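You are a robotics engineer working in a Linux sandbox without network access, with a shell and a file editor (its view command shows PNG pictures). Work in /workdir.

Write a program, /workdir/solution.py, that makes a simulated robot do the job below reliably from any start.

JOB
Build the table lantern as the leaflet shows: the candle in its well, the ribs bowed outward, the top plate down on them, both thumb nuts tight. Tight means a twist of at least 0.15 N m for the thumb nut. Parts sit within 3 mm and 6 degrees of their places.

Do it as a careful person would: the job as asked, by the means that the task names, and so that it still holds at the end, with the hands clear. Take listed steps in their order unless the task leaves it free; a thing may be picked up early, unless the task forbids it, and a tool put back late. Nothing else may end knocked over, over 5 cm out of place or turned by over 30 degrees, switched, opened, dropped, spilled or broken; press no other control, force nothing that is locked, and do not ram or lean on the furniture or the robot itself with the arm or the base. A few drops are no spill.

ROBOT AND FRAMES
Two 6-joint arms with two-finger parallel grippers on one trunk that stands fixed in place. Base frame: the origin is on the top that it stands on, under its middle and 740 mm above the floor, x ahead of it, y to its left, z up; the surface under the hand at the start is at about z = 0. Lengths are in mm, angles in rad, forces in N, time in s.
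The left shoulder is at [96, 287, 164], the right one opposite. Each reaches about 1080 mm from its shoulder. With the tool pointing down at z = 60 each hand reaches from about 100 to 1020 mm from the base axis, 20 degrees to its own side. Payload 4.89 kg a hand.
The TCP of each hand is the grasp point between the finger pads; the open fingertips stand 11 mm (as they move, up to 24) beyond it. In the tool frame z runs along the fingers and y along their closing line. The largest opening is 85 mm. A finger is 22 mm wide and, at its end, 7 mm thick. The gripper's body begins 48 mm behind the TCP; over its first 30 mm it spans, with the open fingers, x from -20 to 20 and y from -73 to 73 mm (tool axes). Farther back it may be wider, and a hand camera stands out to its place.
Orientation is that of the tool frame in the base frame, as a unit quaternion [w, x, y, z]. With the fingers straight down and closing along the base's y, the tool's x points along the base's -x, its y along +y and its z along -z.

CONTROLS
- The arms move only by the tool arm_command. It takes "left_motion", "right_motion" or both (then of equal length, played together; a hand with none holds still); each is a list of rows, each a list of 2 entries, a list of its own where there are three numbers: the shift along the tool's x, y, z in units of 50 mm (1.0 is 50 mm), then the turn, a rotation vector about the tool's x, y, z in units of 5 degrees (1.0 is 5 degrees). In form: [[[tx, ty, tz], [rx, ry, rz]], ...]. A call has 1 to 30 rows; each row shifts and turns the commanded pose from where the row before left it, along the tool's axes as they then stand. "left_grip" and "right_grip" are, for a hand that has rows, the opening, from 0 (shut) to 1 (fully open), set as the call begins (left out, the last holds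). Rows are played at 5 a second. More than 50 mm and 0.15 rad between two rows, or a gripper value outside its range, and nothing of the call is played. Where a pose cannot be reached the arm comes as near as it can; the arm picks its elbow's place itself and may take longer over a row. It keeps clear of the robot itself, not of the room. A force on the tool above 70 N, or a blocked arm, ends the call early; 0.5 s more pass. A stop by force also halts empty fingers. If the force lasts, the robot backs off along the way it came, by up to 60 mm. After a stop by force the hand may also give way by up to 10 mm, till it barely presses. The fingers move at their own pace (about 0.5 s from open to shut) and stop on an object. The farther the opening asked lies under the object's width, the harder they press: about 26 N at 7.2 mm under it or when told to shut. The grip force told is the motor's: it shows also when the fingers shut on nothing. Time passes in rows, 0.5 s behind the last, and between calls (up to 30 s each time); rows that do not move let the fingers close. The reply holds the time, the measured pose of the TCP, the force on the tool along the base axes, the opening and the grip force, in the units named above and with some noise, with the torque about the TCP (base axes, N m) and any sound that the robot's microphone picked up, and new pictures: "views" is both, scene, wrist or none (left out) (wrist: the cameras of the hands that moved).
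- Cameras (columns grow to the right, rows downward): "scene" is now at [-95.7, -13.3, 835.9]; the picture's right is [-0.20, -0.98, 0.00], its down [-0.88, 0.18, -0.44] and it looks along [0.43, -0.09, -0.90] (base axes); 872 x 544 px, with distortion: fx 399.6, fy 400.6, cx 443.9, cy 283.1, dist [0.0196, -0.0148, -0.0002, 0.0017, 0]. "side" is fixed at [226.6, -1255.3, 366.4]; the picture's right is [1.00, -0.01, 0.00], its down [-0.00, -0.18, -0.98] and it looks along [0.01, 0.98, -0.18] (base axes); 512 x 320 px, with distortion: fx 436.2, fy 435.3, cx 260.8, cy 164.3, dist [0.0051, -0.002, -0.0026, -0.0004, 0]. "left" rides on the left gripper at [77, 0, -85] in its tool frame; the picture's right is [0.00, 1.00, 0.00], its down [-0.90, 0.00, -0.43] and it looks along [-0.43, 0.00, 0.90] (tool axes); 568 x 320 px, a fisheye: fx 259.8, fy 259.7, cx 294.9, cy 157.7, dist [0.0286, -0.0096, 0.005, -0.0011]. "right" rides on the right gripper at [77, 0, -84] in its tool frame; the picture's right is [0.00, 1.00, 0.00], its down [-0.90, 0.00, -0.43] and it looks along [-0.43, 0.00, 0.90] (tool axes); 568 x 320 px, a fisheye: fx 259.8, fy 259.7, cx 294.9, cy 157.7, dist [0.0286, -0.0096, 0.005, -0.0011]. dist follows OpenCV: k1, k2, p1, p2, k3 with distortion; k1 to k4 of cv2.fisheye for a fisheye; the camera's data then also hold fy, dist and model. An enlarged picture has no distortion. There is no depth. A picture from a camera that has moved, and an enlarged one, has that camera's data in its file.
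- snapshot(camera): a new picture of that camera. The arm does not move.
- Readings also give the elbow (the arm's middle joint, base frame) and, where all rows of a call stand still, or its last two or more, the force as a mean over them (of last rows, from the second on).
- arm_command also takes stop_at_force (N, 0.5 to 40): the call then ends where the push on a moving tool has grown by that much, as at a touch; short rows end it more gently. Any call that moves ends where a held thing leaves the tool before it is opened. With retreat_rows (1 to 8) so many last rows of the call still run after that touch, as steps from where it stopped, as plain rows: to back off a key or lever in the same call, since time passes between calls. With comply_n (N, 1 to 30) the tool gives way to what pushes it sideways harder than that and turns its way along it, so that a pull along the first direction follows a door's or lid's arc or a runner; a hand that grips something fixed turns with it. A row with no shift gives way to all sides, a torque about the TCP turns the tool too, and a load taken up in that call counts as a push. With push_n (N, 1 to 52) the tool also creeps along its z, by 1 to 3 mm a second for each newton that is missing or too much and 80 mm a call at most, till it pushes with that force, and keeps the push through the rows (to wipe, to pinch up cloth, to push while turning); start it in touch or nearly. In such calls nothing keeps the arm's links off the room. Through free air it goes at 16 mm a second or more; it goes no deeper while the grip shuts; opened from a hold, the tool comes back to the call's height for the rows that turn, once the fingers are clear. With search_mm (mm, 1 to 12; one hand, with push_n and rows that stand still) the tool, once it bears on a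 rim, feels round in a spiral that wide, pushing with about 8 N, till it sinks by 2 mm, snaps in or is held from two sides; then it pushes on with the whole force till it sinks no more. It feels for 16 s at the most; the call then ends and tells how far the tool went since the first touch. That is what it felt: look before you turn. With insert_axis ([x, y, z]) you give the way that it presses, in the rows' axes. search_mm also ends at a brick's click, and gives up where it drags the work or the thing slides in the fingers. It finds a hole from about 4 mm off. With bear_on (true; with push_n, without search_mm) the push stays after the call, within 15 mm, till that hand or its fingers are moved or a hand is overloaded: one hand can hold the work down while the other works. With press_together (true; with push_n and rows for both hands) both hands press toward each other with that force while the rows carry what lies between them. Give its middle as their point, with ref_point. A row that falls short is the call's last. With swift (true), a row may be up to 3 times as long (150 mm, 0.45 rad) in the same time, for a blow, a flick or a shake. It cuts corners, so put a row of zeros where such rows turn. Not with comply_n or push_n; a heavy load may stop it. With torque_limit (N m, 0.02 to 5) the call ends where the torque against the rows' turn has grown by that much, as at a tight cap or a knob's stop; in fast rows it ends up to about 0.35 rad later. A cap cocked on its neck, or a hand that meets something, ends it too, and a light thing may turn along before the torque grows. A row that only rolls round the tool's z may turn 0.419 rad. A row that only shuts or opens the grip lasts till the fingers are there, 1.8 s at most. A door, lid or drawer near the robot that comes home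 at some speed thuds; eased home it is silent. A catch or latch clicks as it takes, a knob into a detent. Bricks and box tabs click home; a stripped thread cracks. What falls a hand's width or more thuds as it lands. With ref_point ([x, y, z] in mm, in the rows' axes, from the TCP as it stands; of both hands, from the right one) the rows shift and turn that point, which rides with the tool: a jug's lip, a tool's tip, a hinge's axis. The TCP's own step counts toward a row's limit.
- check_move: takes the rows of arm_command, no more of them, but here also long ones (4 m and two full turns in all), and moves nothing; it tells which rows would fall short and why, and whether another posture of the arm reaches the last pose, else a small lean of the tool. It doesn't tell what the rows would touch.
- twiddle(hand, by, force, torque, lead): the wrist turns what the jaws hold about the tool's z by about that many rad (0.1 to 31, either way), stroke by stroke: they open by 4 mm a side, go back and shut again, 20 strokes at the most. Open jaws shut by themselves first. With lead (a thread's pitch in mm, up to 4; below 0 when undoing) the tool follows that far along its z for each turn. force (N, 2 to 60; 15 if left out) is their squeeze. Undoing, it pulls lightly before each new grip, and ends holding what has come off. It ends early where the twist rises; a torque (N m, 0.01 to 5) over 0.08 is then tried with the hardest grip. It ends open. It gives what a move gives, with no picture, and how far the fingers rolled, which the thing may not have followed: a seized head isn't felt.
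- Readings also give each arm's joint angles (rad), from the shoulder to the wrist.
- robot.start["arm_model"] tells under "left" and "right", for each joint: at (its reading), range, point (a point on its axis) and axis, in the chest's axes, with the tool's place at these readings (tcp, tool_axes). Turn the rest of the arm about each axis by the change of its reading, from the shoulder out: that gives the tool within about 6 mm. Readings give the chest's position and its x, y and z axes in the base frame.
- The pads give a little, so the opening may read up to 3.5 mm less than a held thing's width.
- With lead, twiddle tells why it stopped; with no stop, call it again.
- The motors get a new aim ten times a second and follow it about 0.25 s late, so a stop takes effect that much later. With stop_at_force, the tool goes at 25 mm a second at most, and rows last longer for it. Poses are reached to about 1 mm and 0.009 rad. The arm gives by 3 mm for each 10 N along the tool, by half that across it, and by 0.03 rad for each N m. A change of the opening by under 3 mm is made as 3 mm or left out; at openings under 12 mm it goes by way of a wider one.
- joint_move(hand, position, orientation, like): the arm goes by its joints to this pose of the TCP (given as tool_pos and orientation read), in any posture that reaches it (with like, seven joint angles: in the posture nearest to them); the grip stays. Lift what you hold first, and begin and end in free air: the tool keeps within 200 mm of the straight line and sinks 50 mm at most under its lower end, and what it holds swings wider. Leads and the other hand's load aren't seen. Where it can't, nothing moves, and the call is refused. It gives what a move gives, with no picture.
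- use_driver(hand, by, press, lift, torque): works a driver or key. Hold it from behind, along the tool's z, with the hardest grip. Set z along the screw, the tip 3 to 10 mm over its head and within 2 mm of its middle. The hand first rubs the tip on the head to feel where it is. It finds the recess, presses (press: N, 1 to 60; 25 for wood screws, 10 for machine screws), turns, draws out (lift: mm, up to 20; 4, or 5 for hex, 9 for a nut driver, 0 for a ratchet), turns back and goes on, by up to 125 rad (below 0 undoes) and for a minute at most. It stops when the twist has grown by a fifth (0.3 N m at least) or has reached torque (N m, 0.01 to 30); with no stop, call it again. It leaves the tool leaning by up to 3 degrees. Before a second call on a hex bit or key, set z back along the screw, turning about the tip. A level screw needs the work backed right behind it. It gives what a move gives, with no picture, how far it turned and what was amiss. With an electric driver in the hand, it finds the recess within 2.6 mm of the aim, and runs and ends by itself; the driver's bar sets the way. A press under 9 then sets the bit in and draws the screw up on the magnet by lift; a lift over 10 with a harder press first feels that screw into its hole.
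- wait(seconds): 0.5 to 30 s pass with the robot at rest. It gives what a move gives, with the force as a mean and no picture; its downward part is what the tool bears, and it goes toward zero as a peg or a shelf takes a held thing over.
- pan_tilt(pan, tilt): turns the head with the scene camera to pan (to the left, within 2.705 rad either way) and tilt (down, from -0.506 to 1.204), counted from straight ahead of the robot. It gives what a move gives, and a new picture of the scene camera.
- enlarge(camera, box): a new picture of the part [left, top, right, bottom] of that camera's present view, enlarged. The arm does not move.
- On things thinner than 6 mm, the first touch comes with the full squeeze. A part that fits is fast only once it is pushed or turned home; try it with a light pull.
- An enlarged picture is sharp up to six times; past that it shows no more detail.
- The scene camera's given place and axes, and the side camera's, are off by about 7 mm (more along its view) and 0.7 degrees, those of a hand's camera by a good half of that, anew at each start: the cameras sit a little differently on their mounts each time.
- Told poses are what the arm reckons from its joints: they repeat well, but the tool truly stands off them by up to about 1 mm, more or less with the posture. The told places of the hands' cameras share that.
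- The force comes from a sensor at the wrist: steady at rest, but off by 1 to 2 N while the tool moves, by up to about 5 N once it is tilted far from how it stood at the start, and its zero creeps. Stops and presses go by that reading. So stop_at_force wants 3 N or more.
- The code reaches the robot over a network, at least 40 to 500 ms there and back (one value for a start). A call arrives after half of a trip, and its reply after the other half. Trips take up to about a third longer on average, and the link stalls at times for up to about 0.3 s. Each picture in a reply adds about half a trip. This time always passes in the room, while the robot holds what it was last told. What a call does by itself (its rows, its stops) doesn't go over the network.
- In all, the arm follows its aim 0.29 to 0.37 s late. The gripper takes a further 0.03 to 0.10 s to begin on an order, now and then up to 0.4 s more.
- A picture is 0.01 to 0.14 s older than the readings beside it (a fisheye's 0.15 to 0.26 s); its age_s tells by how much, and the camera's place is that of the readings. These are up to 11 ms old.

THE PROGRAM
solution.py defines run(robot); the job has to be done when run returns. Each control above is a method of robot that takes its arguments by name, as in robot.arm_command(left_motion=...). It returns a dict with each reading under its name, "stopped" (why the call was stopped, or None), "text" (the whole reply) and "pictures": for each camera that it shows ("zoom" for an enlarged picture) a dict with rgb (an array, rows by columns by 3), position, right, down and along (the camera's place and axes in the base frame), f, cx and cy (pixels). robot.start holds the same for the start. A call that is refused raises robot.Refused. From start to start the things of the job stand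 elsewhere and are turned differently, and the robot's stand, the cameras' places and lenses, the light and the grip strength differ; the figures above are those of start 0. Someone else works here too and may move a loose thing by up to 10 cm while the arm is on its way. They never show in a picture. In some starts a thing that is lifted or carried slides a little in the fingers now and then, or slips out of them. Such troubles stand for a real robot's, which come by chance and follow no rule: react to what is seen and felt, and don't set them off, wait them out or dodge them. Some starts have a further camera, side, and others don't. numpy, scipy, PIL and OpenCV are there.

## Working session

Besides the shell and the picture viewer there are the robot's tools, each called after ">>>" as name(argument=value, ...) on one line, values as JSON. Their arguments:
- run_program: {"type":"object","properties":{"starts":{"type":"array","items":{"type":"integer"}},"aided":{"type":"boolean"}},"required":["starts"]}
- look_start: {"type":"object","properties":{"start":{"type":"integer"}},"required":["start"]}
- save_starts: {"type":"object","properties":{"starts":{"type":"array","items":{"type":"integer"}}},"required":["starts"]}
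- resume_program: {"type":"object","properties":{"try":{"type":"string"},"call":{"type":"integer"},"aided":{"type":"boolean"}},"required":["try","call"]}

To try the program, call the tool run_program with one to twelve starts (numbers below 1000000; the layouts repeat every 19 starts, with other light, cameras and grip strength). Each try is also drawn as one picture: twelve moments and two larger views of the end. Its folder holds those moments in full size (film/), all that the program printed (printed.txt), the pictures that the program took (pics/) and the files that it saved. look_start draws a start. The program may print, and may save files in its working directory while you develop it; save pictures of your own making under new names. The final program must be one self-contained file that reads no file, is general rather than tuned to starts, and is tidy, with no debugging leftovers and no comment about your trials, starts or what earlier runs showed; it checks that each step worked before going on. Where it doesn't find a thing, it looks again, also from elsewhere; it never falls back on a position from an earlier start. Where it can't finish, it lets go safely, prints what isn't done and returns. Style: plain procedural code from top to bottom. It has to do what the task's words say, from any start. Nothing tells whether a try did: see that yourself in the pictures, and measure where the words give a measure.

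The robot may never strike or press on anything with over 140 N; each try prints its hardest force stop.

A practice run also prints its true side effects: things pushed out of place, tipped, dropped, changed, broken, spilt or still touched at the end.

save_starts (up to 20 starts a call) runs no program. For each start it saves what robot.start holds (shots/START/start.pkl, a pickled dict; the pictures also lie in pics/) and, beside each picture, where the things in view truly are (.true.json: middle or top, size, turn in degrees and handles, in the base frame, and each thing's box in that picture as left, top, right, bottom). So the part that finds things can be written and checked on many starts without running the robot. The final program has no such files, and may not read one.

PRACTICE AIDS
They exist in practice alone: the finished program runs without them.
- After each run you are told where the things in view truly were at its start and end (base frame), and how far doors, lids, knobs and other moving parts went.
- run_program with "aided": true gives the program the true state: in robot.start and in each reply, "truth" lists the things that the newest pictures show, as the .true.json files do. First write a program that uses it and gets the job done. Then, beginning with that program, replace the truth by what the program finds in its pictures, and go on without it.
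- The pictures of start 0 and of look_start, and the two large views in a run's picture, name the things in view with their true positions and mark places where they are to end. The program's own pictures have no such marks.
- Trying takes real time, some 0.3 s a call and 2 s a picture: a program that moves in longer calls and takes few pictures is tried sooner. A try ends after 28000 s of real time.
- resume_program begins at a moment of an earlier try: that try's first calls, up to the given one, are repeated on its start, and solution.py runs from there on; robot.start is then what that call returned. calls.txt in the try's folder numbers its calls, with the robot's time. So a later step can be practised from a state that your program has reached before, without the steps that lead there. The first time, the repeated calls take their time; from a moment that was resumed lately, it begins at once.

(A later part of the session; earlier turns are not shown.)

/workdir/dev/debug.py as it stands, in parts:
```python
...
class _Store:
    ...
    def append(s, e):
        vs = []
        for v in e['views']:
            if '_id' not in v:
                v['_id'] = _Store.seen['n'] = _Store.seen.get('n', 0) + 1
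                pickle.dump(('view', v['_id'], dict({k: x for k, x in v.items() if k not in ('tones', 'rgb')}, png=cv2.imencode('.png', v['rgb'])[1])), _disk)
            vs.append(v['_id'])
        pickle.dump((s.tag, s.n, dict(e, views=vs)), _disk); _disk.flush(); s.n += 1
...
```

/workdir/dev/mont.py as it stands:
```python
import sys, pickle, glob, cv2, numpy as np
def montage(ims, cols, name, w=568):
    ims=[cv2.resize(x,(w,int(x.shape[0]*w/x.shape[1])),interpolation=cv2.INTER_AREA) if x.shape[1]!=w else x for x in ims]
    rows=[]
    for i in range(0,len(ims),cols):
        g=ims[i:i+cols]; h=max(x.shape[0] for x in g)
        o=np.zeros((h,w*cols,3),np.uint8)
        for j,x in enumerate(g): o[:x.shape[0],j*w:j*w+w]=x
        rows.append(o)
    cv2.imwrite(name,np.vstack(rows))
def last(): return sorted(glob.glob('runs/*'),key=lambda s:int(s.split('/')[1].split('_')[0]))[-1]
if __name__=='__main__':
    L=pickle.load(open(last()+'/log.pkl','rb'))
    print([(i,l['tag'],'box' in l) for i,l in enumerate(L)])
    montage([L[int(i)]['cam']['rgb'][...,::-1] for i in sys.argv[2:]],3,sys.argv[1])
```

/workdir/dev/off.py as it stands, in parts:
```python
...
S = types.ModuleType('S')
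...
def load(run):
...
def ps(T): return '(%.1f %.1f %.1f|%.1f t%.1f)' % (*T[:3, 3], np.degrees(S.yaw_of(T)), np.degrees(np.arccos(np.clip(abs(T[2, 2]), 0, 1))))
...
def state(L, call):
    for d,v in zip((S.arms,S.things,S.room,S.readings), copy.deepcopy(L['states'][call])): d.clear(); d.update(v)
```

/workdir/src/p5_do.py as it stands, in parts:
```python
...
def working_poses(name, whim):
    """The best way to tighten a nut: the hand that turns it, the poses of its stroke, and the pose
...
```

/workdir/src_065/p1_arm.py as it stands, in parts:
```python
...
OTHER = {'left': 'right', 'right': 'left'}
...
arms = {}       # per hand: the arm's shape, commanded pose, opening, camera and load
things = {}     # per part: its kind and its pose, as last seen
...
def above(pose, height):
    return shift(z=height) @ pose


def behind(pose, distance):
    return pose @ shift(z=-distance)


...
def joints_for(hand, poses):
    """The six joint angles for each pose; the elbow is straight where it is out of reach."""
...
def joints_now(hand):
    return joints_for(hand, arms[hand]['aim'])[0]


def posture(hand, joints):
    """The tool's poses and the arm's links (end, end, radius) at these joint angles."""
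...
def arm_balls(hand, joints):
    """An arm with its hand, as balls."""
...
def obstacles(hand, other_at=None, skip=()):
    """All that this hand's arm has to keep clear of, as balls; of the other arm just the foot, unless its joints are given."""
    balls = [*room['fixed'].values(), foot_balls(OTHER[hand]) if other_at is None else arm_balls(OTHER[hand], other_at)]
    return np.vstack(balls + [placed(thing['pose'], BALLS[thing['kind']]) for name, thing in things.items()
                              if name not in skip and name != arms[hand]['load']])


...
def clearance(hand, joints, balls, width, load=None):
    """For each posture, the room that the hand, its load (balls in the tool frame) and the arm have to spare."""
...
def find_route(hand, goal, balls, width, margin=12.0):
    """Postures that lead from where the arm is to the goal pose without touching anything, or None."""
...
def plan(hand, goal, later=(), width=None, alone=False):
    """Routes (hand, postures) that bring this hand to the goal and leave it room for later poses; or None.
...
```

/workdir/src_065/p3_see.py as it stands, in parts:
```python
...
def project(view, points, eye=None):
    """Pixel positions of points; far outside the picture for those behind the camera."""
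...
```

>>> run_program(starts=[179,180,181,182,183,184,185,186,187,189,190,191], aided=true)

```text
start 179: the program ran to its end; ended at 1030 s after 474 calls; force stops 0; side effects: none; picture: runs/066_start179/film.png
truly, at the start (base frame, mm): lantern base middle [302.0, -25.0, 78.0], turned 148.0 degrees; electric candle middle [359.0, 257.0, 35.0], turned 26.0 degrees; lantern rib middle [320.0, 176.0, 75.0], turned 90.0 degrees; lantern rib middle [365.0, 176.0, 75.0], turned 90.0 degrees; lantern rib middle [410.0, 176.0, 75.0], turned 90.0 degrees; lantern rib middle [320.0, -177.0, 75.0], turned -90.0 degrees; lantern rib middle [365.0, -177.0, 75.0], turned -90.0 degrees; lantern rib middle [410.0, -177.0, 75.0], turned -90.0 degrees; top plate middle [197.0, -254.0, 24.0], turned -28.0 degrees; thumb nut middle [327.0, 427.0, 8.0], turned -133.0 degrees; thumb nut middle [447.0, 79.0, 8.0], turned 111.0 degrees; leaflet middle [618.0, 3.0, 133.0], turned -90.0 degrees; axle cap middle [390.0, -520.0, 9.0], turned -90.0 degrees; axle cap middle [330.0, -525.0, 9.0], turned -90.0 degrees
truly, at the end (base frame, mm): lantern base middle [309.0, -29.0, 78.0], turned 146.0 degrees; electric candle middle [309.0, -29.0, 41.0], turned -22.0 degrees; lantern rib middle [279.0, -75.0, 75.0], turned -124.0 degrees; lantern rib middle [284.0, 19.0, 75.0], turned 117.0 degrees; lantern rib middle [363.0, -33.0, 75.0], turned -3.0 degrees; lantern rib middle [333.0, -78.0, 75.0], turned -64.0 degrees; lantern rib middle [254.0, -26.0, 75.0], turned 177.0 degrees; lantern rib middle [339.0, 16.0, 75.0], turned 56.0 degrees; top plate middle [308.0, -29.0, 162.0], turned -33.0 degrees; thumb nut middle [264.0, 1.0, 151.0], turned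 131.0 degrees; thumb nut middle [354.0, -59.0, 151.0], turned 156.0 degrees; leaflet middle [618.0, 3.0, 133.0], turned -90.0 degrees
The lantern is built.

start 180: the program ran to its end; ended at 816 s after 469 calls; force stops 0; side effects: none; picture: runs/066_start180/film.png
truly, at the start (base frame, mm): lantern base middle [218.0, 33.0, 78.0], turned -132.0 degrees; electric candle middle [383.0, 308.0, 35.0], turned -84.0 degrees; lantern rib middle [220.0, 176.0, 75.0], turned 90.0 degrees; lantern rib middle [265.0, 176.0, 75.0], turned 90.0 degrees; lantern rib middle [310.0, 176.0, 75.0], turned 90.0 degrees; lantern rib middle [220.0, -177.0, 75.0], turned -90.0 degrees; lantern rib middle [265.0, -177.0, 75.0], turned -90.0 degrees; lantern rib middle [310.0, -177.0, 75.0], turned -90.0 degrees; top plate middle [415.0, -368.0, 24.0], turned -145.0 degrees; thumb nut middle [304.0, 306.0, 8.0], turned -115.0 degrees; thumb nut middle [102.0, 194.0, 8.0], turned -179.0 degrees; leaflet middle [482.0, -3.0, 133.0], turned -95.0 degrees
truly, at the end (base frame, mm): lantern base middle [222.0, 41.0, 78.0], turned -132.0 degrees; electric candle middle [222.0, 40.0, 41.0], turned -65.0 degrees; lantern rib middle [233.0, 95.0, 75.0], turned 78.0 degrees; lantern rib middle [170.0, 24.0, 75.0], turned -161.0 degrees; lantern rib middle [181.0, 78.0, 75.0], turned 138.0 degrees; lantern rib middle [211.0, -12.0, 75.0], turned -101.0 degrees; lantern rib middle [273.0, 59.0, 75.0], turned 18.0 degrees; lantern rib middle [263.0, 5.0, 75.0], turned -42.0 degrees; top plate middle [221.0, 41.0, 162.0], turned -131.0 degrees; thumb nut middle [186.0, 1.0, 151.0], turned 178.0 degrees; thumb nut middle [258.0, 82.0, 151.0], turned 155.0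 degrees; leaflet middle [482.0, -3.0, 133.0], turned -95.0 degrees
The lantern is built.

start 181: the program ran to its end; ended at 953 s after 499 calls; force stops 0; side effects: none; picture: runs/066_start181/film.png
truly, at the start (base frame, mm): lantern base middle [312.0, 136.0, 78.0], turned -127.0 degrees; electric candle middle [163.0, 310.0, 35.0], turned -127.0 degrees; lantern rib middle [320.0, 277.0, 75.0], turned 90.0 degrees; lantern rib middle [365.0, 277.0, 75.0], turned 90.0 degrees; lantern rib middle [410.0, 277.0, 75.0], turned 90.0 degrees; lantern rib middle [320.0, -77.0, 75.0], turned -90.0 degrees; lantern rib middle [365.0, -77.0, 75.0], turned -90.0 degrees; lantern rib middle [410.0, -77.0, 75.0], turned -90.0 degrees; top plate middle [492.0, -260.0, 24.0], turned -54.0 degrees; thumb nut middle [450.0, 325.0, 8.0], turned -39.0 degrees; thumb nut middle [476.0, 460.0, 8.0], turned 116.0 degrees; axle cap middle [390.0, -420.0, 9.0], turned -90.0 degrees; green gear middle [405.0, -505.0, 10.0], turned 180.0 degrees; axle cap middle [330.0, -425.0, 9.0], turned -90.0 degrees; leaflet middle [631.0, 116.0, 133.0], turned -89.0 degrees
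truly, at the end (base frame, mm): lantern base middle [317.0, 131.0, 78.0], turned -131.0 degrees; electric candle middle [316.0, 131.0, 41.0], turned 175.0 degrees; lantern rib middle [265.0, 113.0, 75.0], turned -161.0 degrees; lantern rib middle [276.0, 167.0, 75.0], turned 139.0 degrees; lantern rib middle [327.0, 184.0, 75.0], turned 79.0 degrees; lantern rib middle [306.0, 77.0, 75.0], turned -101.0 degrees; lantern rib middle [368.0, 148.0, 75.0], turned 19.0 degrees; lantern rib middle [358.0, 95.0, 75.0], turned -41.0 degrees; top plate middle [317.0, 131.0, 162.0], turned 49.0 degrees; thumb nut middle [352.0, 171.0, 151.0], turned 1.0 degrees; thumb nut middle [281.0, 90.0, 151.0], turned 60.0 degrees; leaflet middle [631.0, 116.0, 133.0], turned -89.0 degrees; axle cap middle [390.0, -420.0, 9.0], turned -90.0 degrees; axle cap middle [330.0, -425.0, 9.0], turned -90.0 degrees
The lantern is built.

start 182: the program ran to its end; ended at 842 s after 491 calls; force stops 0; side effects: none; picture: runs/066_start182/film.png
truly, at the start (base frame, mm): lantern base middle [267.0, -38.0, 78.0], turned -178.0 degrees; electric candle middle [369.0, 345.0, 35.0], turned -168.0 degrees; lantern rib middle [320.0, 176.0, 75.0], turned 90.0 degrees; lantern rib middle [365.0, 176.0, 75.0], turned 90.0 degrees; lantern rib middle [410.0, 176.0, 75.0], turned 90.0 degrees; lantern rib middle [320.0, -177.0, 75.0], turned -90.0 degrees; lantern rib middle [365.0, -177.0, 75.0], turned -90.0 degrees; lantern rib middle [410.0, -177.0, 75.0], turned -90.0 degrees; top plate middle [419.0, -396.0, 24.0], turned 21.0 degrees; thumb nut middle [224.0, 262.0, 8.0], turned -121.0 degrees; thumb nut middle [473.0, 289.0, 8.0], turned -146.0 degrees;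 leaflet middle [572.0, 11.0, 133.0], turned -98.0 degrees; axle cap middle [390.0, -520.0, 9.0], turned -90.0 degrees
truly, at the end (base frame, mm): lantern base middle [273.0, -34.0, 78.0], turned 178.0 degrees; electric candle middle [273.0, -35.0, 41.0], turned 175.0 degrees; lantern rib middle [322.0, -9.0, 75.0], turned 28.0 degrees; lantern rib middle [271.0, -89.0, 75.0], turned -92.0 degrees; lantern rib middle [227.0, -5.0, 75.0], turned 147.0 degrees; lantern rib middle [276.0, 20.0, 75.0], turned 87.0 degrees; lantern rib middle [225.0, -60.0, 75.0], turned -153.0 degrees; lantern rib middle [320.0, -64.0, 75.0], turned -32.0 degrees; top plate middle [274.0, -35.0, 162.0], turned -3.0 degrees; thumb nut middle [220.0, -32.0, 151.0], turned -162.0 degrees; thumb nut middle [327.0, -37.0, 151.0], turned 158.0 degrees; leaflet middle [572.0, 11.0, 133.0], turned -98.0 degrees
the nut 2 is not in the fingers
The lantern is built.

start 183: the program ran to its end; ended at 978 s after 527 calls; force stops 0; side effects: none; picture: runs/066_start183/film.png
truly, at the start (base frame, mm): lantern base middle [362.0, 39.0, 78.0], turned 77.0 degrees; electric candle middle [402.0, 328.0, 35.0], turned -179.0 degrees; lantern rib middle [320.0, 176.0, 75.0], turned 90.0 degrees; lantern rib middle [365.0, 176.0, 75.0], turned 90.0 degrees; lantern rib middle [410.0, 176.0, 75.0], turned 90.0 degrees; lantern rib middle [320.0, -177.0, 75.0], turned -90.0 degrees; lantern rib middle [365.0, -177.0, 75.0], turned -90.0 degrees; lantern rib middle [410.0, -177.0, 75.0], turned -90.0 degrees; top plate middle [423.0, -343.0, 24.0], turned -175.0 degrees; thumb nut middle [371.0, 268.0, 8.0], turned -74.0 degrees; thumb nut middle [124.0, 280.0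, 8.0], turned 96.0 degrees; leaflet middle [609.0, 71.0, 133.0], turned -95.0 degrees
truly, at the end (base frame, mm): lantern base middle [366.0, 37.0, 78.0], turned 76.0 degrees; electric candle middle [365.0, 37.0, 41.0], turned 149.0 degrees; lantern rib middle [313.0, 50.0, 75.0], turned 166.0 degrees; lantern rib middle [351.0, 89.0, 75.0], turned 106.0 degrees; lantern rib middle [328.0, -2.0, 75.0], turned -135.0 degrees; lantern rib middle [381.0, -16.0, 75.0], turned -74.0 degrees; lantern rib middle [419.0, 24.0, 75.0], turned -15.0 degrees; lantern rib middle [404.0, 76.0, 75.0], turned 46.0 degrees; top plate middle [366.0, 37.0, 162.0], turned -104.0 degrees; thumb nut middle [379.0, 89.0, 151.0], turned -157.0 degrees; thumb nut middle [353.0, -16.0, 151.0], turned 74.0 degrees; leaflet middle [609.0, 71.0, 133.0], turned -95.0 degrees
the top is not in the fingers
The lantern is built.

start 184: the program ran to its end; ended at 881 s after 477 calls; force stops 0; side effects: none; picture: runs/066_start184/film.png
truly, at the start (base frame, mm): lantern base middle [354.0, -83.0, 78.0], turned 119.0 degrees; electric candle middle [383.0, 262.0, 35.0], turned -64.0 degrees; lantern rib middle [270.0, 126.0, 75.0], turned 90.0 degrees; lantern rib middle [315.0, 126.0, 75.0], turned 90.0 degrees; lantern rib middle [360.0, 126.0, 75.0], turned 90.0 degrees; lantern rib middle [270.0, -227.0, 75.0], turned -90.0 degrees; lantern rib middle [315.0, -227.0, 75.0], turned -90.0 degrees; lantern rib middle [360.0, -227.0, 75.0], turned -90.0 degrees; top plate middle [290.0, -418.0, 24.0], turned -25.0 degrees; thumb nut middle [192.0, 227.0, 8.0], turned 146.0 degrees; thumb nut middle [335.0, 58.0, 8.0], turned -155.0 degrees; leaflet middle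 [579.0, -50.0, 133.0], turned -90.0 degrees; axle cap middle [340.0, -570.0, 9.0], turned -90.0 degrees
truly, at the end (base frame, mm): lantern base middle [359.0, -85.0, 78.0], turned 117.0 degrees; electric candle middle [359.0, -85.0, 41.0], turned -52.0 degrees; lantern rib middle [407.0, -61.0, 75.0], turned 27.0 degrees; lantern rib middle [362.0, -31.0, 75.0], turned 87.0 degrees; lantern rib middle [404.0, -115.0, 75.0], turned -33.0 degrees; lantern rib middle [313.0, -56.0, 75.0], turned 146.0 degrees; lantern rib middle [356.0, -140.0, 75.0], turned -93.0 degrees; lantern rib middle [310.0, -110.0, 75.0], turned -153.0 degrees; top plate middle [359.0, -86.0, 162.0], turned -63.0 degrees; thumb nut middle [334.0, -37.0, 151.0], turned 62.0 degrees; thumb nut middle [383.0, -134.0, 151.0], turned -142.0 degrees; leaflet middle [579.0, -50.0, 133.0], turned -90.0 degrees
The lantern is built.

start 185: the program ran to its end; ended at 991 s after 532 calls; force stops 0; side effects: none; picture: runs/066_start185/film.png
truly, at the start (base frame, mm): lantern base middle [211.0, 127.0, 78.0], turned 54.0 degrees; electric candle middle [87.0, 276.0, 35.0], turned -87.0 degrees; lantern rib middle [220.0, 327.0, 75.0], turned 90.0 degrees; lantern rib middle [265.0, 327.0, 75.0], turned 90.0 degrees; lantern rib middle [310.0, 327.0, 75.0], turned 90.0 degrees; lantern rib middle [220.0, -27.0, 75.0], turned -90.0 degrees; lantern rib middle [265.0, -27.0, 75.0], turned -90.0 degrees; lantern rib middle [310.0, -27.0, 75.0], turned -90.0 degrees; top plate middle [230.0, -170.0, 24.0], turned -96.0 degrees; thumb nut middle [151.0, 337.0, 8.0], turned 15.0 degrees; thumb nut middle [361.0, 351.0, 8.0], turned -116.0 degrees; axle cap middle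 [290.0, -370.0, 9.0], turned -90.0 degrees; leaflet middle [529.0, 150.0, 133.0], turned -90.0 degrees; green gear middle [305.0, -455.0, 10.0], turned 180.0 degrees; axle cap middle [230.0, -375.0, 9.0], turned -90.0 degrees; leaflet middle [529.0, -650.0, 133.0], turned -90.0 degrees
truly, at the end (base frame, mm): lantern base middle [218.0, 124.0, 78.0], turned 53.0 degrees; electric candle middle [218.0, 124.0, 41.0], turned -108.0 degrees; lantern rib middle [168.0, 102.0, 75.0], turned -157.0 degrees; lantern rib middle [225.0, 178.0, 75.0], turned 83.0 degrees; lantern rib middle [175.0, 157.0, 75.0], turned 143.0 degrees; lantern rib middle [268.0, 145.0, 75.0], turned 23.0 degrees; lantern rib middle [211.0, 69.0, 75.0], turned -98.0 degrees; lantern rib middle [262.0, 90.0, 75.0], turned -38.0 degrees; top plate middle [218.0, 124.0, 162.0], turned -127.0 degrees; thumb nut middle [186.0, 81.0, 151.0], turned -77.0 degrees; thumb nut middle [251.0, 167.0, 151.0], turned 117.0 degrees; leaflet middle [529.0, 150.0, 133.0], turned -90.0 degrees; axle cap middle [290.0, -370.0, 9.0], turned -90.0 degrees; axle cap middle [230.0, -375.0, 9.0], turned -90.0 degrees
The lantern is built.

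start 186: the program ran to its end; ended at 828 s after 472 calls; force stops 0; side effects: none; picture: runs/066_start186/film.png
truly, at the start (base frame, mm): lantern base middle [288.0, 65.0, 78.0], turned -80.0 degrees; electric candle middle [326.0, 463.0, 35.0], turned -47.0 degrees; lantern rib middle [320.0, 277.0, 75.0], turned 90.0 degrees; lantern rib middle [365.0, 277.0, 75.0], turned 90.0 degrees; lantern rib middle [410.0, 277.0, 75.0], turned 90.0 degrees; lantern rib middle [320.0, -77.0, 75.0], turned -90.0 degrees; lantern rib middle [365.0, -77.0, 75.0], turned -90.0 degrees; lantern rib middle [410.0, -77.0, 75.0], turned -90.0 degrees; top plate middle [299.0, -206.0, 24.0], turned 99.0 degrees; thumb nut middle [216.0, 239.0, 8.0], turned 119.0 degrees; thumb nut middle [398.0, 333.0, 8.0], turned -10.0 degrees; leaflet middle [620.0, 45.0, 133.0], turned -91.0 degrees; axle cap middle [390.0, -420.0, 9.0], turned -90.0 degrees; green gear middle [405.0, -505.0, 10.0], turned 180.0 degrees; axle cap middle [330.0, -425.0, 9.0], turned -90.0 degrees
truly, at the end (base frame, mm): lantern base middle [289.0, 56.0, 78.0], turned -82.0 degrees; electric candle middle [290.0, 56.0, 41.0], turned -130.0 degrees; lantern rib middle [343.0, 63.0, 75.0], turned 8.0 degrees; lantern rib middle [310.0, 106.0, 75.0], turned 68.0 degrees; lantern rib middle [322.0, 13.0, 75.0], turned -52.0 degrees; lantern rib middle [235.0, 48.0, 75.0], turned -172.0 degrees; lantern rib middle [268.0, 5.0, 75.0], turned -113.0 degrees; lantern rib middle [255.0, 99.0, 75.0], turned 128.0 degrees; top plate middle [289.0, 56.0, 162.0], turned 98.0 degrees; thumb nut middle [282.0, 109.0, 151.0], turned 176.0 degrees; thumb nut middle [296.0, 2.0, 151.0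], turned 158.0 degrees; leaflet middle [620.0, 45.0, 133.0], turned -91.0 degrees
The lantern is built.

start 187: the program ran to its end; ended at 1042 s after 499 calls; force stops 0; side effects: none; picture: runs/066_start187/film.png
truly, at the start (base frame, mm): lantern base middle [345.0, 123.0, 78.0], turned 119.0 degrees; electric candle middle [154.0, 214.0, 35.0], turned 117.0 degrees; lantern rib middle [270.0, 327.0, 75.0], turned 90.0 degrees; lantern rib middle [315.0, 327.0, 75.0], turned 90.0 degrees; lantern rib middle [360.0, 327.0, 75.0], turned 90.0 degrees; lantern rib middle [270.0, -27.0, 75.0], turned -90.0 degrees; lantern rib middle [315.0, -27.0, 75.0], turned -90.0 degrees; lantern rib middle [360.0, -27.0, 75.0], turned -90.0 degrees; top plate middle [337.0, -241.0, 24.0], turned 71.0 degrees; thumb nut middle [310.0, 399.0, 8.0], turned 136.0 degrees; thumb nut middle [364.0, 382.0, 8.0], turned -104.0 degrees; axle cap middle [340.0, -370.0, 9.0], turned -90.0 degrees; green gear middle [355.0, -455.0, 10.0], turned 180.0 degrees; axle cap middle [280.0, -375.0, 9.0], turned -90.0 degrees; blue gear middle [265.0, -460.0, 10.0], turned 110.0 degrees; leaflet middle [579.0, -650.0, 133.0], turned -90.0 degrees
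truly, at the end (base frame, mm): lantern base middle [353.0, 119.0, 78.0], turned 114.0 degrees; electric candle middle [353.0, 119.0, 41.0], turned 81.0 degrees; lantern rib middle [309.0, 151.0, 75.0], turned 144.0 degrees; lantern rib middle [348.0, 65.0, 75.0], turned -96.0 degrees; lantern rib middle [403.0, 141.0, 75.0], turned 24.0 degrees; lantern rib middle [304.0, 97.0, 75.0], turned -156.0 degrees; lantern rib middle [398.0, 87.0, 75.0], turned -36.0 degrees; lantern rib middle [359.0, 173.0, 75.0], turned 84.0 degrees; top plate middle [354.0, 120.0, 162.0], turned 114.0 degrees; thumb nut middle [331.0, 168.0, 151.0], turned 82.0 degrees; thumb nut middle [375.0, 70.0, 151.0], turned -86.0 degrees; leaflet middle [581.0, 161.0, 133.0], turned -91.0 degrees; axle cap middle [280.0, -375.0, 9.0], turned -90.0 degrees; axle cap middle [340.0, -370.0, 9.0], turned -90.0 degrees
the candle is not in the fingers
The lantern is built.

start 189: the program ran to its end; ended at 970 s after 504 calls; force stops 0; side effects: none; picture: runs/066_start189/film.png
truly, at the start (base frame, mm): lantern base middle [251.0, -22.0, 78.0], turned -131.0 degrees; electric candle middle [105.0, 166.0, 35.0], turned -116.0 degrees; lantern rib middle [270.0, 176.0, 75.0], turned 90.0 degrees; lantern rib middle [315.0, 176.0, 75.0], turned 90.0 degrees; lantern rib middle [360.0, 176.0, 75.0], turned 90.0 degrees; lantern rib middle [270.0, -177.0, 75.0], turned -90.0 degrees; lantern rib middle [315.0, -177.0, 75.0], turned -90.0 degrees; lantern rib middle [360.0, -177.0, 75.0], turned -90.0 degrees; top plate middle [249.0, -379.0, 24.0], turned -23.0 degrees; thumb nut middle [313.0, 249.0, 8.0], turned 160.0 degrees; thumb nut middle [533.0, 270.0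, 8.0], turned 39.0 degrees; leaflet middle [542.0, -4.0, 133.0], turned -89.0 degrees
truly, at the end (base frame, mm): lantern base middle [246.0, -31.0, 78.0], turned -136.0 degrees; electric candle middle [247.0, -32.0, 41.0], turned -161.0 degrees; lantern rib middle [284.0, -71.0, 75.0], turned -46.0 degrees; lantern rib middle [231.0, -84.0, 75.0], turned -106.0 degrees; lantern rib middle [299.0, -18.0, 75.0], turned 14.0 degrees; lantern rib middle [261.0, 21.0, 75.0], turned 74.0 degrees; lantern rib middle [208.0, 7.0, 75.0], turned 134.0 degrees; lantern rib middle [193.0, -45.0, 75.0], turned -165.0 degrees; top plate middle [246.0, -32.0, 162.0], turned 44.0 degrees; thumb nut middle [284.0, 6.0, 151.0], turned -150.0 degrees; thumb nut middle [207.0, -69.0, 151.0], turned -34.0 degrees; leaflet middle [542.0, -4.0, 133.0], turned -89.0 degrees; axle cap middle [340.0, -520.0, 9.0], turned -90.0 degrees; axle cap middle [280.0, -525.0, 9.0], turned -90.0 degrees
The lantern is built.

start 190: the program ran to its end; ended at 965 s after 511 calls; force stops 0; side effects: none; picture: runs/066_start190/film.png
truly, at the start (base frame, mm): lantern base middle [242.0, 20.0, 78.0], turned -153.0 degrees; electric candle middle [393.0, 296.0, 35.0], turned 33.0 degrees; lantern rib middle [270.0, 226.0, 75.0], turned 90.0 degrees; lantern rib middle [315.0, 226.0, 75.0], turned 90.0 degrees; lantern rib middle [360.0, 226.0, 75.0], turned 90.0 degrees; lantern rib middle [270.0, -127.0, 75.0], turned -90.0 degrees; lantern rib middle [315.0, -127.0, 75.0], turned -90.0 degrees; lantern rib middle [360.0, -127.0, 75.0], turned -90.0 degrees; top plate middle [242.0, -310.0, 24.0], turned 177.0 degrees; thumb nut middle [170.0, 161.0, 8.0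], turned -126.0 degrees; thumb nut middle [184.0, 228.0, 8.0], turned -90.0 degrees; leaflet middle [543.0, -7.0, 133.0], turned -87.0 degrees
truly, at the end (base frame, mm): lantern base middle [246.0, 26.0, 78.0], turned -156.0 degrees; electric candle middle [246.0, 25.0, 41.0], turned -17.0 degrees; lantern rib middle [268.0, -24.0, 75.0], turned -66.0 degrees; lantern rib middle [214.0, -19.0, 75.0], turned -125.0 degrees; lantern rib middle [300.0, 21.0, 75.0], turned -6.0 degrees; lantern rib middle [277.0, 70.0, 75.0], turned 54.0 degrees; lantern rib middle [223.0, 75.0, 75.0], turned 115.0 degrees; lantern rib middle [191.0, 31.0, 75.0], turned 175.0 degrees; top plate middle [246.0, 26.0, 162.0], turned -155.0 degrees; thumb nut middle [295.0, 48.0, 151.0], turned -118.0 degrees; thumb nut middle [197.0, 3.0, 151.0], turned -161.0 degrees; leaflet middle [543.0, -7.0, 133.0], turned -87.0 degrees
the left arm has no free way
the left arm has no free way
the left arm has no free way
the left arm has no free way
the left arm has no free way
the left arm has no free way
the left arm has no free way
The lantern is built.

start 191: the program ran to its end; ended at 1088 s after 606 calls; force stops 0; side effects: none; picture: runs/066_start191/film.png
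truly, at the start (base frame, mm): lantern base middle [253.0, 64.0, 78.0], turned -133.0 degrees; electric candle middle [449.0, 237.0, 35.0], turned 85.0 degrees; lantern rib middle [320.0, 227.0, 75.0], turned 90.0 degrees; lantern rib middle [365.0, 227.0, 75.0], turned 90.0 degrees; lantern rib middle [410.0, 227.0, 75.0], turned 90.0 degrees; lantern rib middle [320.0, -127.0, 75.0], turned -90.0 degrees; lantern rib middle [365.0, -127.0, 75.0], turned -90.0 degrees; lantern rib middle [410.0, -127.0, 75.0], turned -90.0 degrees; top plate middle [262.0, -285.0, 24.0], turned 76.0 degrees; thumb nut middle [431.0, 361.0, 8.0], turned -83.0 degrees; thumb nut middle [202.0, 225.0, 8.0], turned 94.0 degrees; leaflet middle [587.0, -25.0, 133.0], turned -79.0 degrees
truly, at the end (base frame, mm): lantern base middle [254.0, 60.0, 78.0], turned -136.0 degrees; electric candle middle [255.0, 61.0, 41.0], turned -97.0 degrees; lantern rib middle [216.0, 100.0, 75.0], turned 134.0 degrees; lantern rib middle [269.0, 113.0, 75.0], turned 74.0 degrees; lantern rib middle [201.0, 48.0, 75.0], turned -166.0 degrees; lantern rib middle [239.0, 8.0, 75.0], turned -106.0 degrees; lantern rib middle [292.0, 21.0, 75.0], turned -46.0 degrees; lantern rib middle [307.0, 73.0, 75.0], turned 14.0 degrees; top plate middle [254.0, 60.0, 162.0], turned 44.0 degrees; thumb nut middle [215.0, 23.0, 151.0], turned -159.0 degrees; thumb nut middle [293.0, 98.0, 151.0], turned 117.0 degrees; leaflet middle [587.0, -25.0, 133.0], turned -79.0 degrees
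cannot find the candle
no room to put the nut 2 as it sits in the fingers
The lantern is built.
```

```bash
cd /workdir; cp solution.py tmp/solution_066.py; grep -n "TROUBLE" runs/066_*/log.txt | cut -c1-150; grep -n -B6 -A3 "TROUBLE" runs/066_start190/log.txt | cut -c1-170 | head -50
```

```text
runs/066_start182/log.txt:223: 257  390  TROUBLE the nut 2 is not in the fingers
runs/066_start183/log.txt:186: 231  351  TROUBLE the top is not in the fingers
runs/066_start187/log.txt:53:  46  102  TROUBLE the candle is not in the fingers
runs/066_start190/log.txt:311: 443  798  TROUBLE the left arm has no free way
runs/066_start190/log.txt:314: 450  814  TROUBLE the left arm has no free way
runs/066_start190/log.txt:317: 457  831  TROUBLE the left arm has no free way
runs/066_start190/log.txt:320: 464  847  TROUBLE the left arm has no free way
runs/066_start190/log.txt:323: 471  863  TROUBLE the left arm has no free way
runs/066_start190/log.txt:326: 478  880  TROUBLE the left arm has no free way
runs/066_start190/log.txt:329: 485  895  TROUBLE the left arm has no free way
runs/066_start191/log.txt:132: 129  294  TROUBLE cannot find the candle
runs/066_start191/log.txt:331: 392  654  TROUBLE no room to put the nut 2 as it sits in the fingers
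305- 429  755  twist_tight  left nut 1 (196.4 2.4 172.9|-100.8 t0.0)
306- 430  755   fit#173 nut 0.86 (196.8 3.2 144.0|-67.8 t0.0) [-0.23  0.15  0.15] [-0.03  0.02  1.29]
307- 430  755   fit#174 nut 0.86 (196.8 3.2 144.0|-67.5 t0.0) [-0.21  0.19  0.14] [-0.03  0.02 -8.4 ]
308- 430  755   fit#175 nut 0.86 (196.8 3.2 144.0|-38.1 t0.0) [-0.18  0.23  0.13] [-0.02  0.02 11.  ]
309- 433  760   twiddle {'hand': 'left', 'by': 1.5, 'lead': 0.8, 'torque': 0.24, 'force': 60} [196.7, 3.3, 173.6] roll 2.082 F [-1.3, -0.3, 0.7] [-4.4, -0.1, 35.3] T 0.0 
310- 437  780 tighten  0 nut 2
311: 443  798  TROUBLE the left arm has no free way
312- 443  798 recover 
313- 446  806 tighten  0 nut 2
314: 450  814  TROUBLE the left arm has no free way
315- 450  814 recover 
316- 453  822 tighten  1 nut 2
317: 457  831  TROUBLE the left arm has no free way
318- 457  831 recover 
319- 460  839 tighten  2 nut 2
320: 464  847  TROUBLE the left arm has no free way
321- 464  847 recover 
322- 467  855 tighten  3 nut 2
323: 471  863  TROUBLE the left arm has no free way
324- 471  863 recover 
325- 474  871 tighten  4 nut 2
326: 478  880  TROUBLE the left arm has no free way
327- 478  880 recover 
328- 481  887 tighten  5 nut 2
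329: 485  895  TROUBLE the left arm has no free way
330- 485  895 recover 
331- 488  903 tighten  6 nut 2
332- 495  921  fit#176 top 0.95 (245.4 25.2 137.5|25.1 t0.0) [-0.65 -0.74 -0.16] [ 0.02  0.01 -0.03]
```

```bash
cd /workdir; grep -h "twiddle" runs/066_*/log.txt | sed -e "s/{'hand'://; s/'by.*'torque'://; s/'force.*}//" | cut -c1-250
```

```text
 447  942   twiddle  'right',  0.24,  [353.2, -58.4, 174.6] roll -2.368 F [-1.3, 0.5, 33.4] [0.5, 0.1, -0.3] T 0.0 0.1 fingers rolled: 0.017|strokes: 2|stopped: the twist at the wrist rose to the torque asked for
 465  994   twiddle  'right',  0.24,  [263.7, 1.4, 173.7] roll -0.152 F [-5.8, 1.6, 29.8] [0.4, 0.0, 0.2] T 0.0 0.0 fingers rolled: 0.716|strokes: 2|stopped: the twist at the wrist rose to the torque asked for
 438  726   twiddle  'left',  0.24,  [184.6, 0.4, 173.4] roll -0.07 F [-0.5, -0.1, -0.2] [-0.3, -2.2, 34.3] T 0.05 0.0 fingers rolled: 1.501|strokes: 2
 444  743   twiddle  'left',  0.24,  [184.4, 0.3, 173.6] roll 1.164 F [-0.4, 0.8, -0.4] [1.5, -1.1, 34.0] T 0.05 0.1 fingers rolled: 0.0|strokes: 2|stopped: the twist at the wrist rose to the torque asked for
 461  785   twiddle  'left',  0.24,  [257.9, 81.2, 174.3] roll 2.079 F [-0.2, 0.6, -0.3] [-0.3, -1.3, 33.9] T 0.06 0.1 fingers rolled: 0.873|strokes: 2|stopped: the twist at the wrist rose to the torque asked for
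 471  873   twiddle  'left',  0.24,  [280.7, 90.4, 174.5] roll 1.389 F [0.5, 2.2, -0.1] [-4.3, -4.6, 26.7] T -0.01 0.1 fingers rolled: 0.017|strokes: 2|stopped: the twist at the wrist rose to the torque asked for
 490  922   twiddle  'left',  0.24,  [352.4, 171.4, 174.1] roll 1.691 F [0.1, 1.2, -0.2] [0.8, -3.7, 24.8] T -0.01 0.0 fingers rolled: 0.14|strokes: 2|stopped: the twist at the wrist rose to the torque asked for
 465  773   twiddle  'right',  0.24,  [217.8, -31.7, 174.0] roll -2.33 F [-7.4, 0.7, 32.1] [0.7, -0.2, -0.7] T 0.01 0.0 fingers rolled: 0.017|strokes: 2|stopped: the twist at the wrist rose to the torque asked for
 482  814   twiddle  'right',  0.24,  [327.3, -36.5, 173.8] roll -1.3 F [-2.7, -1.5, 33.9] [0.7, 0.0, -0.3] T 0.02 0.1 fingers rolled: 0.279|strokes: 2|stopped: the twist at the wrist rose to the torque asked for
 501  906   twiddle  'left',  0.24,  [378.1, 89.0, 174.5] roll 2.224 F [-0.2, -0.2, -0.6] [-2.6, 1.8, 31.5] T 0.01 0.1 fingers rolled: 0.0|strokes: 2|stopped: the twist at the wrist rose to the torque asked for
 518  947   twiddle  'left',  0.24,  [352.5, -16.1, 173.8] roll 1.211 F [-0.3, -0.5, -0.4] [-2.5, 2.2, 31.2] T 0.05 0.1 fingers rolled: 0.454|strokes: 2|stopped: the twist at the wrist rose to the torque asked for
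 446  800   twiddle  'right',  0.24,  [383.4, -134.1, 174.1] roll -2.037 F [-7.3, 2.0, 24.5] [0.6, 0.4, -0.1] T 0.03 0.1 fingers rolled: 0.0|strokes: 2|stopped: the twist at the wrist rose to the torque asked for
 468  850   twiddle  'right',  0.24,  [334.8, -37.5, 173.6] roll -2.187 F [-8.1, 2.1, 25.1] [0.9, 0.0, -0.7] T 0.04 0.0 fingers rolled: 0.454|strokes: 2|stopped: the twist at the wrist rose to the torque asked for
 505  911   twiddle  'right',  0.24,  [185.8, 80.0, 173.5] roll 0.065 F [-6.0, 0.9, 33.9] [0.3, 0.3, 0.2] T 0.01 0.1 fingers rolled: 0.0|strokes: 2|stopped: the twist at the wrist rose to the torque asked for
 523  960   twiddle  'left',  0.24,  [250.9, 166.3, 173.4] roll 1.761 F [0.0, 0.3, 0.8] [-3.8, -0.9, 25.6] T 0.0 0.0 fingers rolled: 0.262|strokes: 2|stopped: the twist at the wrist rose to the torque asked for
 438  727   twiddle  'left',  0.24,  [280.6, 107.6, 174.5] roll 2.288 F [0.1, -0.3, -0.3] [-6.3, -2.8, 32.5] T 0.0 0.1 fingers rolled: 0.0|strokes: 2|stopped: the twist at the wrist rose to the torque asked for
 456  777   twiddle  'right',  0.24,  [296.0, 2.6, 174.3] roll -0.588 F [-1.1, -3.0, 35.1] [-0.4, 0.4, 0.2] T -0.01 0.1 fingers rolled: 1.501|strokes: 2
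 463  799   twiddle  'right',  0.24,  [295.3, 2.4, 173.5] roll -2.215 F [0.5, -2.1, 35.2] [0.0, 0.8, 0.4] T -0.01 0.1 fingers rolled: 0.0|strokes: 2|stopped: the twist at the wrist rose to the torque asked for
 472  955   twiddle  'right',  0.24,  [374.9, 69.7, 173.8] roll -2.189 F [-3.2, -1.3, 35.8] [-0.1, -0.2, 0.6] T 0.04 0.0 fingers rolled: 0.0|strokes: 2|stopped: the twist at the wrist rose to the torque asked for
 490 1011   twiddle  'left',  0.24,  [331.3, 168.4, 173.1] roll 2.086 F [-0.1, -1.0, 0.6] [-0.9, -2.7, 24.9] T 0.01 0.1 fingers rolled: 0.017|strokes: 2|stopped: the twist at the wrist rose to the torque asked for
 474  890   twiddle  'left',  0.24,  [206.8, -69.6, 173.4] roll 1.752 F [0.1, -0.2, 0.1] [-5.9, -5.0, 31.7] T 0.01 0.1 fingers rolled: 0.0|strokes: 2|stopped: the twist at the wrist rose to the torque asked for
 495  940   twiddle  'left',  0.24,  [284.3, 6.6, 173.3] roll 2.101 F [-0.2, -0.2, 0.2] [-7.1, -6.2, 39.1] T 0.0 0.1 fingers rolled: 0.14|strokes: 2|stopped: the twist at the wrist rose to the torque asked for
 433  760   twiddle  'left',  0.24,  [196.7, 3.3, 173.6] roll 2.082 F [-1.3, -0.3, 0.7] [-4.4, -0.1, 35.3] T 0.0 0.1 fingers rolled: 0.0|strokes: 2|stopped: the twist at the wrist rose to the torque asked for
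 502  933   twiddle  'left',  0.24,  [295.2, 48.5, 173.4] roll 0.222 F [-0.8, 0.5, 0.3] [-5.4, -1.0, 29.2] T -0.01 0.1 fingers rolled: 0.803|strokes: 2|stopped: the twist at the wrist rose to the torque asked for
 580 1018   twiddle  'left',  0.24,  [292.7, 96.8, 174.6] roll 2.388 F [-0.5, -0.4, -0.3] [-7.1, -1.5, 27.9] T -0.01 0.1 fingers rolled: 0.0|strokes: 2|stopped: the twist at the wrist rose to the torque asked for
 597 1058   twiddle  'left',  0.24,  [214.7, 22.4, 173.2] roll 1.974 F [-0.5, -0.7, -0.6] [-7.2, -1.8, 30.0] T -0.01 0.0 fingers rolled: 0.454|strokes: 2|stopped: the twist at the wrist rose to the torque asked for
```

```bash
cd /workdir; cat > dev/t40.py <<'EOF'
from off import *
L = load('066_start190'); print(sorted(L['states'])[-20:])
for call in (437, 446, 453):
    state(L, call)
    for h in S.HANDS: S.arms[h]['width'] = 39
    hand, stroke, rest = S.working_poses('nut 2', 0)
    other = S.OTHER[hand]; S.arms[other]['width'] = 0
    R = S.things['base']['pose'] @ rest
    print(call, hand, ps(stroke[0]), 'rest', ps(R), R[:3, 2], 'now', [ps(S.arms[h]['aim']) for h in S.HANDS])
    routes = S.plan(hand, S.above(stroke[0], 60), stroke[::2])
    for h, r in routes:
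        if len(r): S.arms[h]['aim'] = S.posture(h, r[-1])[0][0]
    print(' then', [(ps(S.arms[h]['aim']), S.joints_now(h)) for h in S.HANDS])
    g = S.behind(R, 100); j = S.joints_for(other, [g, R]); print(' goal', j[0])
    print(' gap arm', S.clearance(other, j, S.arm_balls(hand, S.joints_now(hand)), 0), 'all', S.clearance(other, j, S.obstacles(other, S.joints_now(hand)), 0), 'start', S.clearance(other, S.joints_now(other), S.obstacles(other, S.joints_now(hand)), 0))
    print(' plan', S.plan(other, g, [R], alone=True) is not None)
EOF
cd dev && python3 t40.py; cd ..; sed -n 48,135p runs/066_start191/log.txt | cut -c1-160 | grep -v "fit#" | head -70
```

```text
[249, 274, 299, 363, 419, 437, 443, 446, 450, 453, 457, 460, 464, 467, 471, 474, 478, 481, 485, 488]
437 right (294.5 49.1 172.2|17.6 t0.0) rest (180.9 66.2 53.4|159.5 t43.0) [ 0.64 -0.24 -0.73] now ['(196.7 3.3 233.6|-114.7 t0.1)', '(359.8 -84.2 106.3|131.2 t54.3)']
 then [('(52.8 183.0 651.3|-151.4 t0.0)', array([ 1.  , -0.3 ,  0.9 ,  0.6 ,  1.57,  1.5 ])), ('(294.5 49.1 232.2|17.6 t0.0)', array([ 0.85,  0.08,  1.79,  1.86,  1.57, -2.6 ]))]
 goal [ 1.43 -0.14  2.67  2.95  2.21  0.93]
 gap arm [27.8  22.16] all [27.8   6.91] start [30.67]
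 plan False
446 right (294.5 49.1 172.2|17.6 t0.0) rest (180.9 66.2 53.4|159.5 t43.0) [ 0.64 -0.24 -0.73] now ['(52.8 183.0 651.3|-151.4 t0.0)', '(294.5 49.1 280.0|17.6 t0.0)']
 then [('(52.8 183.0 651.3|-151.4 t0.0)', array([ 1.  , -0.3 ,  0.9 ,  0.6 ,  1.57,  1.5 ])), ('(294.5 49.1 232.2|17.6 t0.0)', array([ 0.85,  0.08,  1.79,  1.86,  1.57, -2.6 ]))]
 goal [ 1.43 -0.14  2.67  2.95  2.21  0.93]
 gap arm [27.8  22.16] all [27.8   6.91] start [30.67]
 plan False
453 right (294.5 49.1 172.2|17.6 t0.0) rest (180.9 66.2 53.4|159.5 t43.0) [ 0.64 -0.24 -0.73] now ['(52.8 183.0 651.3|-151.4 t0.0)', '(294.5 49.1 280.0|17.6 t0.0)']
 then [('(52.8 183.0 651.3|-151.4 t0.0)', array([ 1.  , -0.3 ,  0.9 ,  0.6 ,  1.57,  1.5 ])), ('(294.5 49.1 232.2|17.6 t0.0)', array([ 0.85,  0.08,  1.79,  1.86,  1.57, -2.6 ]))]
 goal [ 1.43 -0.14  2.67  2.95  2.21  0.93]
 gap arm [27.8  22.16] all [27.8   6.91] start [30.67]
 plan False
  40   52 take  left candle (3.3 1.9 42.4|30.0 t22.9)
  46   80  play left {'stop_at_force': 10} (453.0 238.6 43.3|30.2 t22.9) short [1.13 0.43 0.95] F [-0.5, 1.3, 0.3] w 54.3 
  48   81   load#15 candle 0.86 (first 0.86) (448.7 235.9 0.3|-0.0 t0.1) [-0.03 -0.01  0.39] [-0.04  0.03 -0.  ] 
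  50   85 set_down  left
  53  100  play left {'stop_at_force': 5} (248.9 382.1 43.6|-30.1 t22.7) short [-0.21  0.2  40.28] F [-1.0, 0.3, 0.1] w 37.5 stopped in row 23 (left hand): the 
  53  100  let_go  left
  56  104 find_again  candle
  56  104  look_over  [245.13 384.16   0.  ] 300 []
  57  107   -> left
  58  107  look_over  [245.13 384.16   0.  ] 300 []
  60  115   -> right
  61  115  look_over  [245.13 384.16   0.  ] 300 [ ]
  62  120   -> right
  63  120  sift#8 3 0.64(245 383 35 t3)
  63  120  look_over  [245.74 383.9   35.71] 237.85 []
  64  130   -> right
  65  130  look_over  [245.74 383.9   35.71] 237.85 []
  66  135   -> right
  67  135  look_over  [245.74 383.9   35.71] 237.85 [ ]
  68  140   -> right
  69  140  sift#9 3 0.86(246 383 35 t3)
  69  140  made out#16 candle 0.71 (245.4 384.0 0.0|124.1 t0.0) axis [-0. -0.  1.]
  69  140 choose candle [24] 0
  69  140  -> [right candle (-3.3 1.9 42.4|150.0 t22.9)]
  69  140 take  right candle (-3.3 1.9 42.4|150.0 t22.9)
  74  154  play right {'stop_at_force': 10} (245.8 381.1 42.1|-85.8 t22.9) short [ 0.22 -0.05 -0.42] F [-0.3, 0.1, 0.0] w 54.0 
  76  156   load#18 candle 0.74 (first 0.64) (245.5 385.9 -0.1|124.1 t0.2) [ 0.79 -0.5  -0.19] [ 0.01 -0.24 -0.01] 
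  78  160 set_down  right
  80  170  play right {'stop_at_force': 5} (140.2 -115.7 42.2|-179.9 t23.0) short [ 0.3  -0.03 39.65] F [0.5, 0.2, 1.1] w 37.5 stopped in row 23 (right hand): t
  80  170  let_go  right
  83  174 find_again  candle
  83  174  look_over  [ 145.08 -115.59   -0.  ] 300 []
  85  185   -> left
  86  185  look_over  [ 145.08 -115.59   -0.  ] 300 []
  87  188   -> left
  88  188  look_over  [ 145.08 -115.59   -0.  ] 300 [ ]
  89  194   -> left
  90  194  sift#10 3 0.49(280 -321 20 t104) 0.48(246 -322 21 t95) 0.47(220 -285 24 t97)
  90  194  look_over  [ 280.24 -321.67   20.54] 230.27 []
  91  200   -> left
  92  200  look_over  [ 280.24 -321.67   20.54] 230.27 []
  93  204   -> left
  94  204  look_over  [ 280.24 -321.67   20.54] 230.27 [ ]
  96  212   -> left
  97  212  sift#11 3 0.17(237 -311 20 t107) 0.13(278 -331 24 t89)
  97  212  made out#19 candle 0.13 (229.4 -302.2 34.2|-51.7 t67.9) axis [ 0.57 -0.73 -0.38]
  97  212  look_over  [ 220.23 -285.47   24.63] 232.31 []
  98  219   -> left
  99  219  look_over  [ 220.23 -285.47   24.63] 232.31 []
 100  224   -> left
 101  224  look_over  [ 220.23 -285.47   24.63] 232.31 [ ]
 102  228   -> left
 103  228  sift#12 3 0.08(232 -315 19 t103) 0.05(259 -323 30 t171)
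 103  228  made out#20 candle 0.11 (265.7 -332.4 27.5|164.7 t78.3) axis [-0.94  0.26 -0.2 ]
 103  228  look_over  [170 0 0] 330
 104  235   -> left
 105  235  look_over  [150 -250 0] 330
 106  238   -> left
 107  238  look_over  [300 -300 0] 330
 108  240   -> left
 109  240  sift#13 6 0.61(268 -323 25 t96)
 109  240  look_over  [420 0 0] 330
 110  248   -> left
 111  248  look_over  [130 230 0] 330
 112  251   -> left
 113  251  look_over  [450 -330 0] 330
 114  256   -> right
 115  256  look_over  [300 300 0] 330
 116  258   -> left
 117  258  look_over  [480 330 0] 330
```

```bash
cd /workdir/dev; cat > t41.py <<'EOF'
from off import *
L = load('066_start191')
e = L['spots'][10]; ims = []
for v in e['views']:
    im = np.ascontiguousarray(v['rgb'][..., ::-1]); p = S.project(v, np.array([[145, -115.6, 35.0]]))[0]
    cv2.circle(im, tuple(np.round(p).astype(int)), 22, (0, 0, 255), 1); ims.append(im)
cv2.imwrite('../tmp/v.png', np.hstack(ims))
L = load('066_start190'); state(L, 446)
for h in S.HANDS: S.arms[h]['width'] = 39
hand, stroke, rest = S.working_poses('nut 2', 0); other = S.OTHER[hand]; S.arms[other]['width'] = 0
R = S.things['base']['pose'] @ rest; g = S.behind(R, 100)
print('free of the other arm', S.find_route(other, g, S.obstacles(other), 0) is not None, 'with parking', S.plan(other, g, [R]) is not None)
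for up in (0, 40, 80, 120, 200):
    print(up, S.clearance(other, S.joints_for(other, S.above(g, up)), S.obstacles(other), 0), S.clearance(other, S.joints_for(other, S.above(g, up)), S.obstacles(other, S.joints_now(hand)), 0))
EOF
python3 t41.py; cd ..; grep -n -B14 -A12 "no room to put the nut" runs/066_start191/log.txt | cut -c1-170
```

```text
free of the other arm True with parking True
0 [27.8] [27.8]
40 [16.28] [16.28]
80 [-26.68] [-26.68]
120 [-55.29] [-55.29]
200 [-83.67] [-83.67]
317- 378  631  fit#118 nut 0.77 (290.5 103.6 148.3|-3.6 t0.2) [-0.58 -0.06 -0.4 ] [-0.03  0.    0.2 ]
318- 378  631  fit#119 nut 0.81 (290.5 103.5 148.5|6.0 t0.2) [-0.49  0.01 -0.25] [-0.03 -0.07 -0.21]
319- 378  631 choose nut [12] 0
320- 378  631  -> [right nut 2 (0.0 0.0 26.0|-45.0 t0.0)]
321- 378  631 take  right nut 2 (0.0 0.0 26.0|-45.0 t0.0)
322- 381  637  fit#120 nut 0.88 (431.3 361.8 0.1|6.6 t0.0) [1.98 1.73 0.15] [0.   0.   2.28]
323- 381  637  fit#121 nut 0.90 (431.2 361.8 0.1|8.7 t0.0) [2.24 1.37 0.11] [ 0.    0.   -5.61]
324- 381  637  fit#122 nut 0.71 (431.2 361.8 0.0|23.5 t0.0) [2.43 1.02 0.04] [ 0.    0.   -0.84]
325- 385  643  play right {'stop_at_force': 10} (431.0 361.9 26.2|-36.6 t0.3) short [-0.35  0.31  0.17] F [-0.4, -0.7, -0.2] w 38.9 
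326- 387  645   load#123 nut 0.94 (first 0.94) (431.4 362.0 0.2|8.7 t0.2) [0.11 0.12 0.1 ] [ 0.02 -0.01 -0.05] 
327- 389  648 put  right (-54.0 0.0 144.0|-30.0 t0.0)
328- 391  654   load#124 nut 1.00 (first 0.03) (209.7 18.9 205.3|16.2 t0.2) [-0.15  0.17  3.73] [-0.03  0.03 -0.06] SLID
329- 392  654  fit#125 top 0.57 (254.0 64.2 138.4|46.6 t0.0) [ 0.66 -0.27  0.64] [ 0.03 -0.02  0.04]
330- 392  654  fit#126 top 0.62 (254.0 64.1 138.6|46.6 t0.1) [-0.04 -0.05  0.26] [ 0.03 -0.04 -0.03]
331: 392  654  TROUBLE no room to put the nut 2 as it sits in the fingers
332- 392  654 recover 
333- 394  659 set_down  right
334- 396  666  play right {'stop_at_force': 5} (169.8 -141.3 24.2|-30.0 t0.5) short [-0.09 -0.36 39.93] F [0.2, -0.1, 0.4] w 24.9 stopped in row 24 (right hand): the forc
335- 396  666  let_go  right
336- 399  670 find_again  nut 2
337- 399  670  look_over  [ 170.   -141.19    0.  ] 300 []
338- 400  673   -> right
339- 401  673  look_over  [ 170.   -141.19    0.  ] 300 []
340- 403  679   -> left
341- 404  679  look_over  [ 170.   -141.19    0.  ] 300 [ ]
342- 406  688   -> left
343- 407  688  sift#18 3 0.77(171 -139 10 t59)
```

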